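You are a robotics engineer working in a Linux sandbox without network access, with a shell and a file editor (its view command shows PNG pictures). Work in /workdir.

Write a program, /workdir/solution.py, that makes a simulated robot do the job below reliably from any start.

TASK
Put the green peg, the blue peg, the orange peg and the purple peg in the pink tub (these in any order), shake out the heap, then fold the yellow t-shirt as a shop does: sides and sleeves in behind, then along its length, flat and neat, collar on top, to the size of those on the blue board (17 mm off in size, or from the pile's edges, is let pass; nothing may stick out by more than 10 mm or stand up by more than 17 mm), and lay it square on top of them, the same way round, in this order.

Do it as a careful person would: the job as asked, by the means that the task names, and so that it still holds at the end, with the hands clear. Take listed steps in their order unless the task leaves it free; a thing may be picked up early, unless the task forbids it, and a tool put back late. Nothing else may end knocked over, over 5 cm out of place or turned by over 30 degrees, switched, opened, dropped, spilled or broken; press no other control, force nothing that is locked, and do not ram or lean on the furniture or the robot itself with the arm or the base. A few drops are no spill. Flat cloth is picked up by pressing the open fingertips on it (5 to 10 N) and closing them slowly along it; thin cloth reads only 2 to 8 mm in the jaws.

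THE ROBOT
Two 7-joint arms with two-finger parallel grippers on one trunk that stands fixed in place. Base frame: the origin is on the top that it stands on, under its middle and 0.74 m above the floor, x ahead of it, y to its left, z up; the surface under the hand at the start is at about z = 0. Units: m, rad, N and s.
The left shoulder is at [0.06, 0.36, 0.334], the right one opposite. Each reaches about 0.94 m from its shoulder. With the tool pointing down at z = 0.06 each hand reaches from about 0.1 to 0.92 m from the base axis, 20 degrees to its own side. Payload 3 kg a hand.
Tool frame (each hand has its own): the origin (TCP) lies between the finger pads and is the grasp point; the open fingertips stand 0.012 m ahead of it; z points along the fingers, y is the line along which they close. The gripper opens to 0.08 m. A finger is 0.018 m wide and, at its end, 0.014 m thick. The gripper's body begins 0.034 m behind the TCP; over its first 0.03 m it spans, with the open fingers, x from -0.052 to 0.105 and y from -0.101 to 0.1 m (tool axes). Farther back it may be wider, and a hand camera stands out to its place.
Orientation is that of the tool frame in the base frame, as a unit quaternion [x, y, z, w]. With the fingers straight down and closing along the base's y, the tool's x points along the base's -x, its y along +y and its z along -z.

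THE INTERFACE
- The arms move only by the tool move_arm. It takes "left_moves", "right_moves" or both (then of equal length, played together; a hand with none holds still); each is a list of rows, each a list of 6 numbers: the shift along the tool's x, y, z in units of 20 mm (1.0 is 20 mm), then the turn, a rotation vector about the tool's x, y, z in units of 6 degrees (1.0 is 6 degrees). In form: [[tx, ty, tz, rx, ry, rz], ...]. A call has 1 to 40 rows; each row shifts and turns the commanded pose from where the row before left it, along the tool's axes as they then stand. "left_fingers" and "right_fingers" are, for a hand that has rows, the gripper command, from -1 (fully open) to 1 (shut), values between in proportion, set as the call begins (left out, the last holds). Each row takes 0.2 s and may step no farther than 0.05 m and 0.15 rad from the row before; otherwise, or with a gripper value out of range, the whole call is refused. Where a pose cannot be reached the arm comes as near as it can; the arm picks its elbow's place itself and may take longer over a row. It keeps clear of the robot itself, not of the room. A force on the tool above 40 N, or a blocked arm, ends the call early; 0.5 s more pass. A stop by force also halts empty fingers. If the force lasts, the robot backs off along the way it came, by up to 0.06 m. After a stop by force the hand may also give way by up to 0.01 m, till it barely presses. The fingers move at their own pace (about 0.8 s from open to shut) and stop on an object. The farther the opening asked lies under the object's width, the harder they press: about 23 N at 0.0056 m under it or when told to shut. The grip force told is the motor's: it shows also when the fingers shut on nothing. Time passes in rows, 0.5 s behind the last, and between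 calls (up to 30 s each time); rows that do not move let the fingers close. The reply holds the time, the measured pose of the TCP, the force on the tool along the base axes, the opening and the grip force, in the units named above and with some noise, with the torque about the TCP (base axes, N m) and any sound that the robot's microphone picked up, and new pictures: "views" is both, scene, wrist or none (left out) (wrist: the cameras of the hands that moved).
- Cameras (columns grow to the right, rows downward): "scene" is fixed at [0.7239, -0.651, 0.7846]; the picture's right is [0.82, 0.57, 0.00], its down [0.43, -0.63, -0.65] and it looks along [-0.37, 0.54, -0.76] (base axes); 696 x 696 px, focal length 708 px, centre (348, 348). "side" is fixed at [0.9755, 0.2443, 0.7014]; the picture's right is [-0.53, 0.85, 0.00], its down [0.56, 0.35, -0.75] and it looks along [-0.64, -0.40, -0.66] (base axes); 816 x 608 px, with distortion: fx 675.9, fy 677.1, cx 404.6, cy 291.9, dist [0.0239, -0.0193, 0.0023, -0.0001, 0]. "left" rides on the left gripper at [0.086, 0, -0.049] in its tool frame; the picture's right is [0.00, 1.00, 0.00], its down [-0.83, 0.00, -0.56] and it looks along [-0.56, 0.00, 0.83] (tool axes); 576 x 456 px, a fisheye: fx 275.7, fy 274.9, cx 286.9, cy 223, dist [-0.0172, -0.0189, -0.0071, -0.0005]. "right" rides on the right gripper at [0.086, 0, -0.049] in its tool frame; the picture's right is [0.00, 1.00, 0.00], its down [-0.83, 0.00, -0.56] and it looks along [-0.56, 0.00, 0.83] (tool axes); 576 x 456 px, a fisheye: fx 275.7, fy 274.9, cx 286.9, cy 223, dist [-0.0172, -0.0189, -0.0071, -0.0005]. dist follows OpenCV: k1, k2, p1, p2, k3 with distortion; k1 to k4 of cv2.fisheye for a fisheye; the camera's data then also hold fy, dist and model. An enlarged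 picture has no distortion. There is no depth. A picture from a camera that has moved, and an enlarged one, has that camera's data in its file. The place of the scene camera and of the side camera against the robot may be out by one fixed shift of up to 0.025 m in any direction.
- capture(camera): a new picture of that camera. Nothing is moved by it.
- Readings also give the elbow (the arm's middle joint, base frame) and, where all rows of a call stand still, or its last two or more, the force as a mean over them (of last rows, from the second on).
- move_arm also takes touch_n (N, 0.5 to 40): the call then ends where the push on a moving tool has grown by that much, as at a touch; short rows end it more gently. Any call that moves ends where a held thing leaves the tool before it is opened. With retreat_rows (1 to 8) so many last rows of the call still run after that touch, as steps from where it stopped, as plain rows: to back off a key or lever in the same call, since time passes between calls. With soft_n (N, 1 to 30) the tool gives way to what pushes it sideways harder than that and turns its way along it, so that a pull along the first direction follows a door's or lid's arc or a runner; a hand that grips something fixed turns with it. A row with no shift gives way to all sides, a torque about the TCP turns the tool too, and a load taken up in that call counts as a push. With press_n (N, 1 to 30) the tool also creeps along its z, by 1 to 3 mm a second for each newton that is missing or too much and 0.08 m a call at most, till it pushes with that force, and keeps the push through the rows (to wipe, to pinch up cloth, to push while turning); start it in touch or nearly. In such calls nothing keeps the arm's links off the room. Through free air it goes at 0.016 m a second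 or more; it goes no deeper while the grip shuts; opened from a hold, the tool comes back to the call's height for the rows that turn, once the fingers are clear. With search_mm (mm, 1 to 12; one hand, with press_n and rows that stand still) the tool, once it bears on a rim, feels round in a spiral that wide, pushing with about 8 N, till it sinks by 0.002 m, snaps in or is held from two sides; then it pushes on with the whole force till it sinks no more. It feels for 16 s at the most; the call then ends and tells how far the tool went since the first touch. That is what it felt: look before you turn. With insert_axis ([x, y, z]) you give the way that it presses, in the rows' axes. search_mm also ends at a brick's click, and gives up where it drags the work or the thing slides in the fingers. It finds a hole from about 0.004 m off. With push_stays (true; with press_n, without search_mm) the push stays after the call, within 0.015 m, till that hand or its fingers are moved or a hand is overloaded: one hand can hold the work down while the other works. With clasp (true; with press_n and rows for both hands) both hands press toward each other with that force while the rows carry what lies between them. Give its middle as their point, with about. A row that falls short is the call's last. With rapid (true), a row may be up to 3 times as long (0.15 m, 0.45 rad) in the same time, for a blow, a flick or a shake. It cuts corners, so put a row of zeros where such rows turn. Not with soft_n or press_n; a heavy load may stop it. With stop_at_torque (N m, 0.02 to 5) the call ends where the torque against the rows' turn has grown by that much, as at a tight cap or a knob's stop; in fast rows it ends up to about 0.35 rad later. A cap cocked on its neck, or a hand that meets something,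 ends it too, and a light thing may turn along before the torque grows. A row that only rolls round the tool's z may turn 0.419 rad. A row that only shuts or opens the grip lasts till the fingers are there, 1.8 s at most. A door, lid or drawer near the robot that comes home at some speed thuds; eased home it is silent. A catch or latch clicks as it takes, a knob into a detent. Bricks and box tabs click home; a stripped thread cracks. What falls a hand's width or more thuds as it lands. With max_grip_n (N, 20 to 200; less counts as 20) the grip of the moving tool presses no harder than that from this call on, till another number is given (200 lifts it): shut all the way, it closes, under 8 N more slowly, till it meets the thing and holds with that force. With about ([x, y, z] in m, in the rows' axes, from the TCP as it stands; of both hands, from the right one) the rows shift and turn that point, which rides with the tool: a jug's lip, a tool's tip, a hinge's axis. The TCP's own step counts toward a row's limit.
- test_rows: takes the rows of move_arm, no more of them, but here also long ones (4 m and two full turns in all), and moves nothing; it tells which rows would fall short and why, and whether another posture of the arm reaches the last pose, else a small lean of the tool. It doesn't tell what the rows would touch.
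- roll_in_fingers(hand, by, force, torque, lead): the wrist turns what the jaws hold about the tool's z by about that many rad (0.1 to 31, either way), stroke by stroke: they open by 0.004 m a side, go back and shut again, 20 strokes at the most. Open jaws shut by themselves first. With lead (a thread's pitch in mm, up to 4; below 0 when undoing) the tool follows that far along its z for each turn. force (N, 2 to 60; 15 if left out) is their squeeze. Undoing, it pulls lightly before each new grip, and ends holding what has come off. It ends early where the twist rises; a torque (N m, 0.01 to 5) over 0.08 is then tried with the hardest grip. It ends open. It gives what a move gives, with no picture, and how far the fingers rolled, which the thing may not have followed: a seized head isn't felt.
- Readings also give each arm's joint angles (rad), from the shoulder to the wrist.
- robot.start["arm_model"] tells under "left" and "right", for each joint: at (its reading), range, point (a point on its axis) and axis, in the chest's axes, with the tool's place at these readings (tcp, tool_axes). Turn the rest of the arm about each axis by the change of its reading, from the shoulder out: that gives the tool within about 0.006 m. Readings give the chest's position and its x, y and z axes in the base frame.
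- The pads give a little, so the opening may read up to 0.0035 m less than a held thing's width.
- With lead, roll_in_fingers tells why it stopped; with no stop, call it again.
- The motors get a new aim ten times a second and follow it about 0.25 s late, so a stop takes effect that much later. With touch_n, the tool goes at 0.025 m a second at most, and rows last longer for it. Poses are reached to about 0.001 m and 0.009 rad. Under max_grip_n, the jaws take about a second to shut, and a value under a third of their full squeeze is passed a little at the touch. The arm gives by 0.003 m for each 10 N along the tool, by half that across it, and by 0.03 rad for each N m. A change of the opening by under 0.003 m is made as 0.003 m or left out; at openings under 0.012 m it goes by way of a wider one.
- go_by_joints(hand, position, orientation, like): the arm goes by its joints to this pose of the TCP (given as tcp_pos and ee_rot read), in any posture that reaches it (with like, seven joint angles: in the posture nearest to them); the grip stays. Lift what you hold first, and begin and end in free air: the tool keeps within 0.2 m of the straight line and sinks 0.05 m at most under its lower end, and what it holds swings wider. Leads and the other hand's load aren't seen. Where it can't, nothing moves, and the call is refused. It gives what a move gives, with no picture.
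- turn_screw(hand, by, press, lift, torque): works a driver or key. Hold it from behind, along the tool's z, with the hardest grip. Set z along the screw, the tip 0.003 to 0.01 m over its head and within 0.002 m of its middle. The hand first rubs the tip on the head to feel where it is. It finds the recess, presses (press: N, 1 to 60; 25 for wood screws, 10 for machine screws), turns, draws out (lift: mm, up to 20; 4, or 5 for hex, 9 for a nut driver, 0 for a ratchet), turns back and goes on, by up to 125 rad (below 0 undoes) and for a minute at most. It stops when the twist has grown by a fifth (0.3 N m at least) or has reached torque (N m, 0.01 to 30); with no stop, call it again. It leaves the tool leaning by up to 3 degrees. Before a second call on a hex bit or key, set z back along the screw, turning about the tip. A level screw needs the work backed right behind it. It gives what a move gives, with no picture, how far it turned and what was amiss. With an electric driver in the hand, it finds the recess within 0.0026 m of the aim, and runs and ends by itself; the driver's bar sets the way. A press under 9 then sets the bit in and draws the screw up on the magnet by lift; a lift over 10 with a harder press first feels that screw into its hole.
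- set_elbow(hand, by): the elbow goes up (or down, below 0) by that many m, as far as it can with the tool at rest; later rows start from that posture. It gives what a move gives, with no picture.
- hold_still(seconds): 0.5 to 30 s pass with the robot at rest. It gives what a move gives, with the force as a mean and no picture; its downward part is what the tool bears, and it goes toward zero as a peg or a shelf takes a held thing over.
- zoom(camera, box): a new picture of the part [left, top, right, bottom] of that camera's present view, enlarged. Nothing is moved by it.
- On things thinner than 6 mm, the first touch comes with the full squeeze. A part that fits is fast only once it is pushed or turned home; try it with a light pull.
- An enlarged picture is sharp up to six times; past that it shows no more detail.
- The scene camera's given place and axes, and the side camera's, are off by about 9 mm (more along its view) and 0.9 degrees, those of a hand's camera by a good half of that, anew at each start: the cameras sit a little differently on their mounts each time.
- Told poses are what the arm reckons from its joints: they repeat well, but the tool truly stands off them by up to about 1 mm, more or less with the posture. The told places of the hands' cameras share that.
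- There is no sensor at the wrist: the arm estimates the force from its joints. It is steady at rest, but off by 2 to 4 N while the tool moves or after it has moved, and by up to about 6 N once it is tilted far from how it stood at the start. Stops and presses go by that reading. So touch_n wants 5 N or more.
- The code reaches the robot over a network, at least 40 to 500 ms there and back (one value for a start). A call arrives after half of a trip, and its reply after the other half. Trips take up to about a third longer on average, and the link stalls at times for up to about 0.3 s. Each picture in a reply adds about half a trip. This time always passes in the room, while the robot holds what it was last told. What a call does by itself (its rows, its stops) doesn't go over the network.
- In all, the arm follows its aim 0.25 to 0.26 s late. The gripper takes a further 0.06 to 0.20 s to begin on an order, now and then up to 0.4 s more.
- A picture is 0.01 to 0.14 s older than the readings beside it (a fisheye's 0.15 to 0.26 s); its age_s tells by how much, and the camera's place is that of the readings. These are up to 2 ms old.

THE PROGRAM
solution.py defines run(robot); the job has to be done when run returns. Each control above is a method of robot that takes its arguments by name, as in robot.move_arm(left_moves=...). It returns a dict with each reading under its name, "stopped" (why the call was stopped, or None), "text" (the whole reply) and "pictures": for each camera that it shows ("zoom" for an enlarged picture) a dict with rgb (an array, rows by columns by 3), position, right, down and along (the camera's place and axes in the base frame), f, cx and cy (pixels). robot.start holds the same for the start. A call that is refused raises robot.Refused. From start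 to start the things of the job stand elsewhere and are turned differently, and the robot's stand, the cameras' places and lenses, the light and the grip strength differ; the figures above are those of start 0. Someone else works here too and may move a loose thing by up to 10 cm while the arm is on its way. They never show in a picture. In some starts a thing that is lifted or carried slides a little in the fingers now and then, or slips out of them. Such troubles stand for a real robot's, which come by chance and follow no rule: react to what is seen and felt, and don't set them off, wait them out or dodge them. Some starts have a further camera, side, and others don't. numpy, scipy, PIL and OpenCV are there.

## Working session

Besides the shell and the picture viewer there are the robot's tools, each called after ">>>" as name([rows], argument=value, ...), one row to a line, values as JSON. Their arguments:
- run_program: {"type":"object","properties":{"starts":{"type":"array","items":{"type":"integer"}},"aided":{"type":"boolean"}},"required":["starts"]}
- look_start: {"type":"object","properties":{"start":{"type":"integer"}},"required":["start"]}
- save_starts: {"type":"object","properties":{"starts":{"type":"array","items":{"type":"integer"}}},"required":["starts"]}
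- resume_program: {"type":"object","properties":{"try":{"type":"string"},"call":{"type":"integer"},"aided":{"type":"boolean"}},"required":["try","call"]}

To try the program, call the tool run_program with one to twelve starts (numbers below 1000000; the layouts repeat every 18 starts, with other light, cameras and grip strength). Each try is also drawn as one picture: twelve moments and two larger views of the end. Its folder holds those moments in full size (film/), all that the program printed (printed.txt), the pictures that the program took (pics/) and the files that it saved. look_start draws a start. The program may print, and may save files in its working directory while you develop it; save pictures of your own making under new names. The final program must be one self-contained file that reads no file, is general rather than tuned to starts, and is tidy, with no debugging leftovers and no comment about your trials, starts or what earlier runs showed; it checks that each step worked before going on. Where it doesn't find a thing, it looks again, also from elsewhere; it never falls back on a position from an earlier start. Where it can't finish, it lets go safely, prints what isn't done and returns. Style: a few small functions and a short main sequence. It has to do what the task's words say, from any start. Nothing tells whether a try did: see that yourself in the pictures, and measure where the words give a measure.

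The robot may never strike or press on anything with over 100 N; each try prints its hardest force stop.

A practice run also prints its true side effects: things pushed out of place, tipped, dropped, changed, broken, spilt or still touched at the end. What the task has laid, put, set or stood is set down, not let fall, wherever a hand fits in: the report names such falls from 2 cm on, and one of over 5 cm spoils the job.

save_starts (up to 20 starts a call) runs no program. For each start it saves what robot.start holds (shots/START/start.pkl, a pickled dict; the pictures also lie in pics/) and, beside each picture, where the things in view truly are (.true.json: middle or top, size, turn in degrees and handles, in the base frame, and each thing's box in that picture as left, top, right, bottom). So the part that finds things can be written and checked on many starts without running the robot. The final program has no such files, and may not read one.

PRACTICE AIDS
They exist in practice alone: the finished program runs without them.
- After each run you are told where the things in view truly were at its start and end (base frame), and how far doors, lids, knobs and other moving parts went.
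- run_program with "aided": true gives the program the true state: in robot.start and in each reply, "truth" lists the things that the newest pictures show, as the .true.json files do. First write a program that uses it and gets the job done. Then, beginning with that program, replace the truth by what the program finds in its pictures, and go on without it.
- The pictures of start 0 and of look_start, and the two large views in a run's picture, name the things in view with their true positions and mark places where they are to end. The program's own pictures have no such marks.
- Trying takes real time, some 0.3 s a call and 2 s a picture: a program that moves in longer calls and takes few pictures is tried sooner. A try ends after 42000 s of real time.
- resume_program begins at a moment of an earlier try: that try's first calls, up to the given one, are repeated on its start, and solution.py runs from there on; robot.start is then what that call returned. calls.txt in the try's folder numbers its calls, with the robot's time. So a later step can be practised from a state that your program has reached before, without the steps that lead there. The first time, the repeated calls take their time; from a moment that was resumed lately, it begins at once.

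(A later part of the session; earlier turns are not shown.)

```bash
cd /workdir; ls; ls src dev; wc -l src/*
```

```text
__pycache__
dev
pics
runs
shots
solution.py
src
start0
dev:
cal.py
chroma.py
colstat.py
dry.py
e2.py
e3.py
e4.py
e5.py
e6.py
e7.py
e8.py
ed.py
fake.py
fk7.py
geo.py
lab0.py
lay.py
lib0.py
lib1.py
log.py
looks.py
maps.pkl
maps.py
mk.sh
o1.txt
o2.txt
p.out
sheet.py
sl.sh
src_v4
src_v5
src_v6
src_v7
t_ap.py
t_arm.py
t_cal.py
t_cal2.py
t_end.py
t_fit.py
t_fit2.py
t_fit3.py
t_gen.py
t_lay.py
t_looks.py
t_map.py
t_new.py
t_or.py
t_pinch.py
t_site.py
t_stack.py
t_step.py
t_strip.py
t_tab.py
t_tw.py
t_tw2.py
use.py
v
x1.py
x2.py
x3.py
x4.py
x5.py
x6.py
x7.py
x8.py

src:
p1_core.py
p2_eyes.py
p3_things.py
p4_work.py
p5_pegs.py
p6_cloth.py
  287 src/p1_core.py
  140 src/p2_eyes.py
   97 src/p3_things.py
  149 src/p4_work.py
  115 src/p5_pegs.py
  445 src/p6_cloth.py
 1233 total
```

```bash
cd /workdir; cat src/p1*.py src/p2*.py
```

```text
"""Put four pegs in a tub, shake out a t-shirt, fold it and lay it on a pile.

A pose is [x, y, z, yaw, pitch, roll] (m, degrees). With no pitch or roll the fingers point down and close along
yaw + 90, and the hand's camera looks toward yaw; a positive pitch raises the camera's side.
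"""
import copy
import itertools
import re
from collections import namedtuple
from contextlib import suppress

import cv2
import numpy as np
from scipy import ndimage
from scipy.optimize import least_squares
from scipy.spatial.transform import Rotation

HANDS = ("left", "right")
SHOULDER = {"left": np.array([0.06, 0.36, 0.334]), "right": np.array([0.06, -0.36, 0.334])}
WRIST_MIDDLE = {"left": -47, "right": 45}  # yaw, from the arm's bearing, in the middle of the last joint's range
PARK = {"left": np.array([0.3, 0.66, 0.32, 0, 0, 0]), "right": np.array([0.38, -0.58, 0.32, 15, 0, 0])}
DOWN = Rotation.from_quat([0, 1, 0, 0])
LENS = np.array([0.086, 0, -0.049])
TRAVEL_Z = 0.15
FOLDED = 0.228  # the least distance of a wrist from its shoulder
# Spheres (x, y, z, radius; tool frame) that enclose a gripper and its wrist.
HAND_SPHERES = np.array([[0, y, -0.066, 0.04] for y in (-0.07, -0.025, 0.025, 0.07)]
                        + [[0, 0, z, 0.055] for z in (-0.13, -0.19, -0.25)]
                        + [[0, y, -0.01, 0.025] for y in (-0.025, 0.025)]
                        + [[0.08, 0, -0.06, 0.035], [-0.028, 0, -0.055, 0.03], [-0.058, 0, -0.13, 0.04]])
# The mast and the arms' bases as upright posts with round tops: x, y, height, radius.
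POSTS = np.array([[0, 0, 0.05, 0.055], [0, 0, 0.9, 0.03]]
                 + [[0.06, y, *size] for y in (0.36, -0.36) for size in ((0.1, 0.108), (0.36, 0.075))])
# Points on the underside of a gripper's body, camera and fingers.
UNDERSIDE = np.array([[x, y, -0.034] for x in (-0.022, 0.022) for y in np.linspace(-0.101, 0.101, 11)]
                     + [[x, y, -0.06] for x in (-0.032, 0.032) for y in np.linspace(-0.101, 0.101, 5)]
                     + [[x, y, -0.034] for x in (-0.052, 0.05, 0.08, 0.105) for y in (-0.022, 0.022)]
                     + [[x, y, 0.003] for x in (-0.009, 0.009) for y in (-0.028, 0, 0.028)])


class Trouble(Exception):
    """A step did not go as planned."""


# ---------------------------------------------------------------- geometry

def heading(degrees):
    return np.stack([np.cos(np.radians(degrees)), np.sin(np.radians(degrees))], -1)


def bearing(vector):
    return np.degrees(np.arctan2(vector[..., 1], vector[..., 0]))


def wrap(degrees):
    return (degrees + 180) % 360 - 180


def near(yaw, other):
    """The same line as yaw, counted nearest to another bearing."""
    return other + wrap(2 * (yaw - other)) / 2


def norm(vectors):
    return np.linalg.norm(vectors, axis=-1)


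def unit(vectors):
    return vectors / (norm(vectors)[..., None] + 1e-12)


def pose_at(xy, z, yaw=0.0, pitch=0.0, roll=0.0):
    return np.array([xy[0], xy[1], z, yaw, pitch, roll], float)


def raised(pose, z):
    return pose_at(pose, z, *pose[3:])


def rotation(poses):
    return Rotation.from_euler("ZYX", poses[..., 3:], degrees=True) * DOWN


def on_tool(poses, points):
    """Base coordinates of points that ride with the tool, for each pose."""
    return poses[:, None, :3] + np.einsum("nij,kj->nki", rotation(poses).as_matrix(), points)


def wrist_turn(hand, poses):
    """How far the last joint stands from the middle of its range."""
    return poses[..., 3] - bearing(poses[..., :2] - SHOULDER[hand][:2]) - WRIST_MIDDLE[hand]


def unwound(hand, pose):
    """The same pose with its yaw counted within the last joint's range."""
    turn = wrist_turn(hand, pose)
    return pose + [0, 0, 0, wrap(turn) - turn, 0, 0]


def arm_joints(hand, poses):
    """With the elbow up: the wrist's centre and the elbow, from the shoulder, and the last joint's turn."""
    frames = rotation(poses).as_matrix()
    axis = frames[..., 2]
    flange = poses[:, :3] - 0.207 * axis - SHOULDER[hand]
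    forearm = unit(flange * [1, 1, 0]) - [0, 0, 0.3]
    for _ in range(3):
        offset = unit(forearm - axis * np.sum(forearm * axis, 1, keepdims=True))
        wrist = flange - 0.088 * offset
        along = np.clip((norm(wrist) ** 2 - 0.0476) / (2 * norm(wrist)), -0.32, 0.32)[:, None]
        up = unit([0, 0, 1] - unit(wrist) * unit(wrist)[:, 2:])
        elbow = unit(wrist) * along + up * np.sqrt(0.3266 ** 2 - along ** 2)
        forearm = unit(wrist - elbow) + 0.1 * up
    turn = -bearing(-np.einsum("ni,nij->nj", offset, frames)[:, :2] * [1, -1]) - WRIST_MIDDLE[hand]
    return wrist, elbow, wrist_turn(hand, poses) + wrap(turn - wrist_turn(hand, poses))


def reach_margin(hand, poses):
    """About how many metres the poses lie inside what the arm reaches."""
    wrist, _, turn = arm_joints(hand, poses)
    return np.min([norm(wrist) - FOLDED, 0.7 - norm(wrist), (155 - abs(turn)) / 500, (78 - abs(poses[:, 4])) / 100], 0)


def arm_spheres(hand, poses):
    """Centres and radii of spheres round the hand and the forearm."""
    wrist, elbow = arm_joints(hand, poses)[:2]
    forearm = SHOULDER[hand] + wrist[:, None] + np.linspace(0, 1, 5)[:, None] * (elbow - wrist)[:, None]
    return (np.concatenate([on_tool(poses, HAND_SPHERES[:, :3]), forearm], 1),
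            np.concatenate([HAND_SPHERES[:, 3], [0.075] * 5]))


def arms_apart(paths):
    """The distance between the two arms at each step of their paths."""
    (left, left_radii), (right, right_radii) = (arm_spheres(hand, paths[hand]) for hand in HANDS)
    squares = norm(left)[..., None] ** 2 + norm(right)[:, None] ** 2 - 2 * left @ right.swapaxes(1, 2)
    return (np.sqrt(abs(squares)) - left_radii[:, None] - right_radii).min((1, 2))


def body_margin(poses):
    """The distance of a gripper from the mast and from the arms' bases."""
    centres = on_tool(poses, HAND_SPHERES[:, :3])[:, :, None]
    offsets = centres - np.concatenate([np.broadcast_to(POSTS[:, :2], centres.shape[:2] + (len(POSTS), 2)),
                                        np.minimum(centres[..., 2:], POSTS[:, 2:3])], -1)
    return (norm(offsets) - POSTS[:, 3] - HAND_SPHERES[:, 3:]).min((1, 2))


def part(ways, first, last=None):
    return {hand: way[first:last] for hand, way in ways.items()}


def interpolate(waypoints, step=0.048, turn=0.145):
    """Rows for each hand from its first waypoint through the others, the hands keeping time."""
    rows = {hand: [] for hand in waypoints}
    for legs in zip(*(zip(way[:-1], way[1:]) for way in waypoints.values())):
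        need = max(max(norm(b[:3] - a[:3]) / step, np.radians(np.hypot(*(b - a)[4:]) + abs(b[3] - a[3])) / turn)
                   for a, b in legs)
        for hand, (a, b) in zip(waypoints, legs):
            rows[hand] += list(np.linspace(a, b, max(1, int(np.ceil(need))) + 1)[1:])
    return {hand: np.array(path) for hand, path in rows.items()}


def swing(hand, start, end):
    """Waypoints through free air: up, round the shoulder, and down."""
    a, b = (np.r_[norm(p[:2] - SHOULDER[hand][:2]), bearing(p[:2] - SHOULDER[hand][:2]), max(p[2], TRAVEL_Z), p[3:]]
            for p in (start, end))
    arc = [pose_at(SHOULDER[hand][:2] + p[0] * heading(p[1]), *p[2:]) for p in np.linspace(a, b, 3)]
    return [start] + arc + [end]


def camera_at(hand, position, yaw, pitch=22):
    """The pose that puts the hand's camera at a position."""
    pose = pose_at(position, position[2], yaw, pitch)
    pose[:3] -= rotation(pose).apply(LENS)
    return unwound(hand, pose)


# ---------------------------------------------------------------- moving

class Arms:
    """The robot's two arms; every move is checked before and after."""

    def __init__(self, robot):
        self.robot, self.state, self.table, self.closed = robot, robot.start, None, set()

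    def pose(self, hand):
        angles = (Rotation.from_quat(self.state[hand + "_ee_rot"]) * DOWN.inv()).as_euler("ZYX", degrees=True)
        return unwound(hand, np.r_[self.state[hand + "_tcp_pos"], angles])

    def opening(self, hand):
        return self.state[hand + "_finger_gap"]

    def clear(self, paths):
        """Whether the arms stay apart, or come no closer than at the ends of their paths."""
        count = len(next(iter(paths.values())))
        gaps = arms_apart({hand: np.vstack([self.pose(hand), paths.get(hand, [self.pose(hand)] * count)]) for hand in HANDS})
        return gaps.min() > min(0.013, gaps[0], gaps[-1]) - 0.003

    def rows(self, paths):
        """Paths of poses as the robot's rows."""
        rows = {}
        for hand, path in paths.items():
            poses = np.vstack([self.pose(hand), path])
            turns = rotation(poses)
            shifts = turns[:-1].inv().apply(np.diff(poses[:, :3], axis=0)) / 0.02
            rows[hand + "_moves"] = np.c_[shifts, (turns[:-1].inv() * turns[1:]).as_rotvec(True) / 6].tolist()
        return rows

    def holds(self, hand):
        return hand in self.closed and self.opening(hand) > 0.0006

    def route(self, waypoints, step=0.048):
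        """Rows through waypoints; they rise over things, and bulge where an arm would fold too tightly."""
        paths = interpolate({hand: [self.pose(hand), *way] for hand, way in waypoints.items()}, step)
        for hand, path in paths.items():
            cramp = (FOLDED - norm(arm_joints(hand, path[:-1])[0])).clip(0) if len(path) > 1 else np.zeros(0)
            path[:-1, :2] += 1.2 * cramp[:, None] * unit(path[:-1, :2] - SHOULDER[hand][:2])
            path[:, 2] -= self.table.headroom(path).clip(None, 0) if self.table else 0
        return interpolate({hand: [self.pose(hand), *path] for hand, path in paths.items()}, 0.049, 0.148)

    def shortfall(self, waypoints):
        """About how far the arms would fall short of waypoints; nothing moves."""
        for step in (0.048, 0.06, 0.08, 0.12, 0.3):
            paths = interpolate({hand: [self.pose(hand), *way] for hand, way in waypoints.items()}, step, 3 * step)
            if all(len(path) <= 40 for path in paths.values()):
                break
        text = self.robot.test_rows(**self.rows(part(paths, 0, 40)))["text"]
        return sum(0.004 * rows.count(",") + float(metres) + 0.1 * float(radians) for rows, metres, radians
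                   in re.findall(r"short: row ([\d, ]+).*?by ([\d.]+) m and ([\d.]+) rad", text))

    def raise_elbows(self, hands):
        for hand in hands:
            sag = SHOULDER[hand][2] + arm_joints(hand, self.pose(hand)[None])[1][0, 2] - self.state[hand + "_elbow"][2]
            if sag > 0.035:
                self.state = self.robot.set_elbow(hand=hand, by=float(sag + 0.02))

    def play(self, paths, opening=None, views="none", **options):
        """Run rows of poses, past any that are just out of reach; raise Trouble where the arms don't get there."""
        if opening is not None:
            self.closed = self.closed | set(paths) if opening == 0 else self.closed - set(paths)
        for _ in range(6):
            count = len(next(iter(paths.values())))
            fingers = {hand + "_fingers": float(np.clip(1 - opening / 0.04, -1, 1)) for hand in paths if opening is not None}
            try:
                self.state = self.robot.move_arm(**self.rows(part(paths, 0, 40)), **fingers, **options,
                                                 views=views if count <= 40 else "none")
            except self.robot.Refused as refusal:
                raise Trouble(f"a move was refused: {refusal}")
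            if self.state["stopped"]:
                if "touch_n" in options or opening == 0:
                    return
                raise Trouble(f"a move was stopped: {self.state['stopped']}")
            done = min([int(row) for row in re.findall(r"as far as the arm can: row (\d+)", self.state["text"])] + [count, 40])
            miss = max(norm(self.pose(hand)[:3] - path[done - 1, :3]) for hand, path in paths.items())
            if done == count and miss < 0.012:
                return
            if done == count or miss > 0.03:
                break
            self.raise_elbows(paths)
            paths = interpolate({hand: [self.pose(hand), *path[done:]] for hand, path in paths.items()}, 0.0499, 0.149)
        raise Trouble("a place is out of reach")

    def follow(self, waypoints, step=0.048, **options):
        self.play(self.route(waypoints, step), **options)

    def shut(self, shifts, **options):
        """Shut the fingers, each hand making its shift meanwhile, and wait for their grip."""
        for shares in (np.linspace(0.2, 1, 5) if np.any(list(shifts.values())) else np.zeros(3), np.zeros(3), np.zeros(3)):
            self.play({hand: self.pose(hand) + np.outer(shares, np.r_[shift, 0, 0, 0, 0]) for hand, shift in shifts.items()},
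                      opening=0, **options)
            if all(self.state[hand + "_grip_force"] > 6 for hand in shifts):
                return

    def travel(self, goals, **options):
        """Take empty hands through free air, together or else one after the other."""
        ways = {hand: swing(hand, self.pose(hand), goal) for hand, goal in goals.items()}
        for waits in [None, *ways]:
            timed = {hand: way if waits is None else [way[0]] * 4 + way if hand == waits else way + [way[-1]] * 4
                     for hand, way in ways.items()}
            paths = self.route({hand: way[1:] + [way[-1]] for hand, way in timed.items()})
            if self.clear(paths):
                return self.play(paths, **options)
        if all(goal is PARK[hand] for hand, goal in goals.items()):
            raise Trouble("the arms are in each other's way")
        self.travel(PARK)
        paths = self.route({hand: swing(hand, self.pose(hand), goal)[1:] + [goal] for hand, goal in goals.items()})
        if not self.clear(paths):
            raise Trouble("the arms are in each other's way")
        self.play(paths, **options)


# ---------------------------------------------------------------- seeing

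CELL = 0.002
# Each colour as a range of directions (degrees) and of distances from the table's own colour, in log chroma.
COLOURS = {"table": (0, 360, 0, 0.17), "yellow": (80, 135, 0.2, 9), "green": (140, 195, 0.25, 9),
           "orange": (15, 78, 0.19, 9), "blue": (195, 255, 0.6, 9), "purple": (258, 310, 0.3, 9),
           "pink": (262, 325, 0.24, 0.8), "board": (200, 240, 0.56, 0.9), "white": (205, 250, 0.3, 0.55)}


class View:
    """One picture from a hand's camera."""

    def __init__(self, eyes, hand, picture, tool):
        self.eyes, self.hand, self.picture, self.tool = eyes, hand, picture, tool
        light = np.log(cv2.GaussianBlur(picture["rgb"].astype("f4"), (0, 0), 0.7) + 8)
        self.grey, chroma = light.mean(2), -np.diff(light, axis=2)
        if hand not in eyes.table_colour:
            wood = chroma[(chroma.min(2) > 0.12) & (np.ptp(chroma, axis=2) < 0.3)]
            eyes.table_colour[hand] = np.median(wood, 0)
        self.chroma, self.sampled = (chroma - eyes.table_colour[hand]).astype("f4"), None

    def mount(self, error=None):
        """The camera's place and axes, put right by the error of its mount."""
        error = self.eyes.error[self.hand] if error is None else error
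        axes = np.array([self.picture[name] for name in ("right", "down", "along")])
        return (self.picture["position"] + self.tool.apply(error[:3]),
                Rotation.from_rotvec(self.tool.apply(error[3:])).apply(axes))

    def pixels(self, points):
        """Where points show in the picture; far outside it where the fingers hide them."""
        position, axes = self.mount()
        x, y, z = np.moveaxis((points - position) @ axes.T, -1, 0)
        scale, picture = 1 / np.maximum(z, 1e-3), self.picture
        if "dist" in picture:
            angle = np.arctan2(np.hypot(x, y), z)
            scale = angle * np.polyval([*picture["dist"][::-1], 1], angle ** 2) / (np.hypot(x, y) + 1e-9)
        pixels = np.stack([picture["cx"] + picture["f"] * scale * x,
                           picture["cy"] + picture.get("fy", picture["f"]) * scale * y], -1)
        return np.where(((y < 0.27 * z) & (z > 0.55 * np.hypot(x, y)))[..., None], pixels, -99).astype("f4")

    def sample(self, layer, grid, z):
        """A layer of the picture as it falls on a grid of places at one height; NaN where unseen."""
        pixels = self.pixels(np.dstack([grid, np.full(grid.shape[:2], z)]))
        return cv2.remap(layer, pixels, None, cv2.INTER_LINEAR, borderValue=(np.nan,) * 4)

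    def shows(self, grid, z, *colours):
        """1 where one of the colours shows on the grid, 0 where none does, NaN where unseen."""
        key = grid.shape, *grid[0, :2].ravel(), z, *self.eyes.error[self.hand]
        if not self.sampled or self.sampled[0] != key:
            chroma = self.sample(self.chroma, grid, z)
            self.sampled = key, bearing(chroma) % 360, norm(chroma)
        _, hue, strength = self.sampled
        found = [(hue >= a) & (hue <= b) & (strength >= low) & (strength < high)
                 for a, b, low, high in map(COLOURS.get, colours)]
        return np.where(np.isnan(strength), np.nan, np.any(found, 0))


def grid_about(middle, half, yaw=0.0, cell=CELL):
    """Places on the table round a point; rows run along yaw, columns to its left."""
    along, across = (np.arange(-round(h / cell), round(h / cell) + 1) * cell for h in np.broadcast_to(half, 2))
    return np.asarray(middle) + along[:, None, None] * heading(yaw) + across[None, :, None] * heading(yaw + 90)


TABLE = grid_about([0.5, 0], [0.62, 1.0], cell=0.003)


def disc(radius):
    return cv2.getStructuringElement(cv2.MORPH_ELLIPSE, (2 * radius + 1,) * 2)


def opened(mask, radius):
    return cv2.morphologyEx(mask.astype("u1"), cv2.MORPH_OPEN, disc(radius)) > 0


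def closed(mask, radius):
    return cv2.morphologyEx(mask.astype("u1"), cv2.MORPH_CLOSE, disc(radius)) > 0


def blobs(mask, least=1):
    """The connected parts of a mask with at least so many cells, the largest first."""
    count, labels, stats, _ = cv2.connectedComponentsWithStats(mask.astype("u1"))
    return [labels == i for i in sorted(range(1, count), key=lambda i: -stats[i, 4]) if stats[i, 4] >= least]


def box_round(points):
    """The smallest rectangle round points: middle, (length, width), and the bearing of its length."""
    middle, size, yaw = cv2.minAreaRect(points.astype("f4"))
    return np.array(middle), np.array(sorted(size)[::-1]), yaw if size[0] >= size[1] else yaw + 90


class Eyes:
    """The two hand cameras."""

    def __init__(self):
        self.error = {hand: np.zeros(6) for hand in HANDS}
        self.table_colour = {}

    def view(self, state, hand, name=None):
        return View(self, hand, state["pictures"][name or hand], Rotation.from_quat(state[hand + "_ee_rot"]))

    def calibrate(self, sightings):
        """Find the mounts' errors from (view, name, place) sightings of pegs that lie still."""
        rays = []
        for view, name, place in sightings:
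            position, axes = view.mount()
            rays.append(axes @ (np.r_[place, PEG_Z] - position))
        names = np.array([name for _, name, _ in sightings])

        def misses(values):
            errors, places = dict(zip(HANDS, values.reshape(2, 6) * MOUNT_PLAY)), []
            for (view, _, _), ray in zip(sightings, rays):
                position, axes = view.mount(errors[view.hand])
                way = ray @ axes
                places.append(position[:2] + way[:2] * (PEG_Z - position[2]) / way[2])
            places, weights = np.array(places), 1 / (0.0005 + 0.003 * norm(np.array(rays)))
            for name in set(names):
                places[names == name] -= np.average(places[names == name], 0, weights[names == name] ** 2)
            return np.r_[(places * weights[:, None]).ravel(), values]

        self.error = dict(zip(HANDS, least_squares(misses, np.zeros(12), loss="soft_l1").x.reshape(2, 6) * MOUNT_PLAY))


PEG_Z = 0.013
MOUNT_PLAY = np.array([0.004] * 3 + [0.007] * 3)


def pegs_in(view, colour, grid):
    """Middle and bearing of all that looks like a peg of that colour on the bare table."""
    seen, table, found = view.shows(grid, PEG_Z, colour), view.shows(grid, PEG_Z, "table") == 1, []
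    glare = view.shows(grid, PEG_Z, "yellow" if colour == "orange" else colour)
    cell = norm(grid[1, 0] - grid[0, 0])
    for blob in blobs(closed(seen + glare > 0, 1), 0.0005 / cell ** 2):
        middle, (length, width), _ = box_round(grid[blob])
        rim = (cv2.dilate(blob.astype("u1"), disc(round(0.012 / cell))) > 0) & ~blob
        shaped = 0.052 < length < 0.095 and 0.011 < width < 0.048
        if shaped and seen[blob].mean() > 0.15 and table[rim].mean() > 0.35 and not np.isnan(seen[rim]).any():
            found.append((grid[blob].mean(0), bearing(np.linalg.eigh(np.cov(grid[blob].T))[1][:, 1])))
    return found
```

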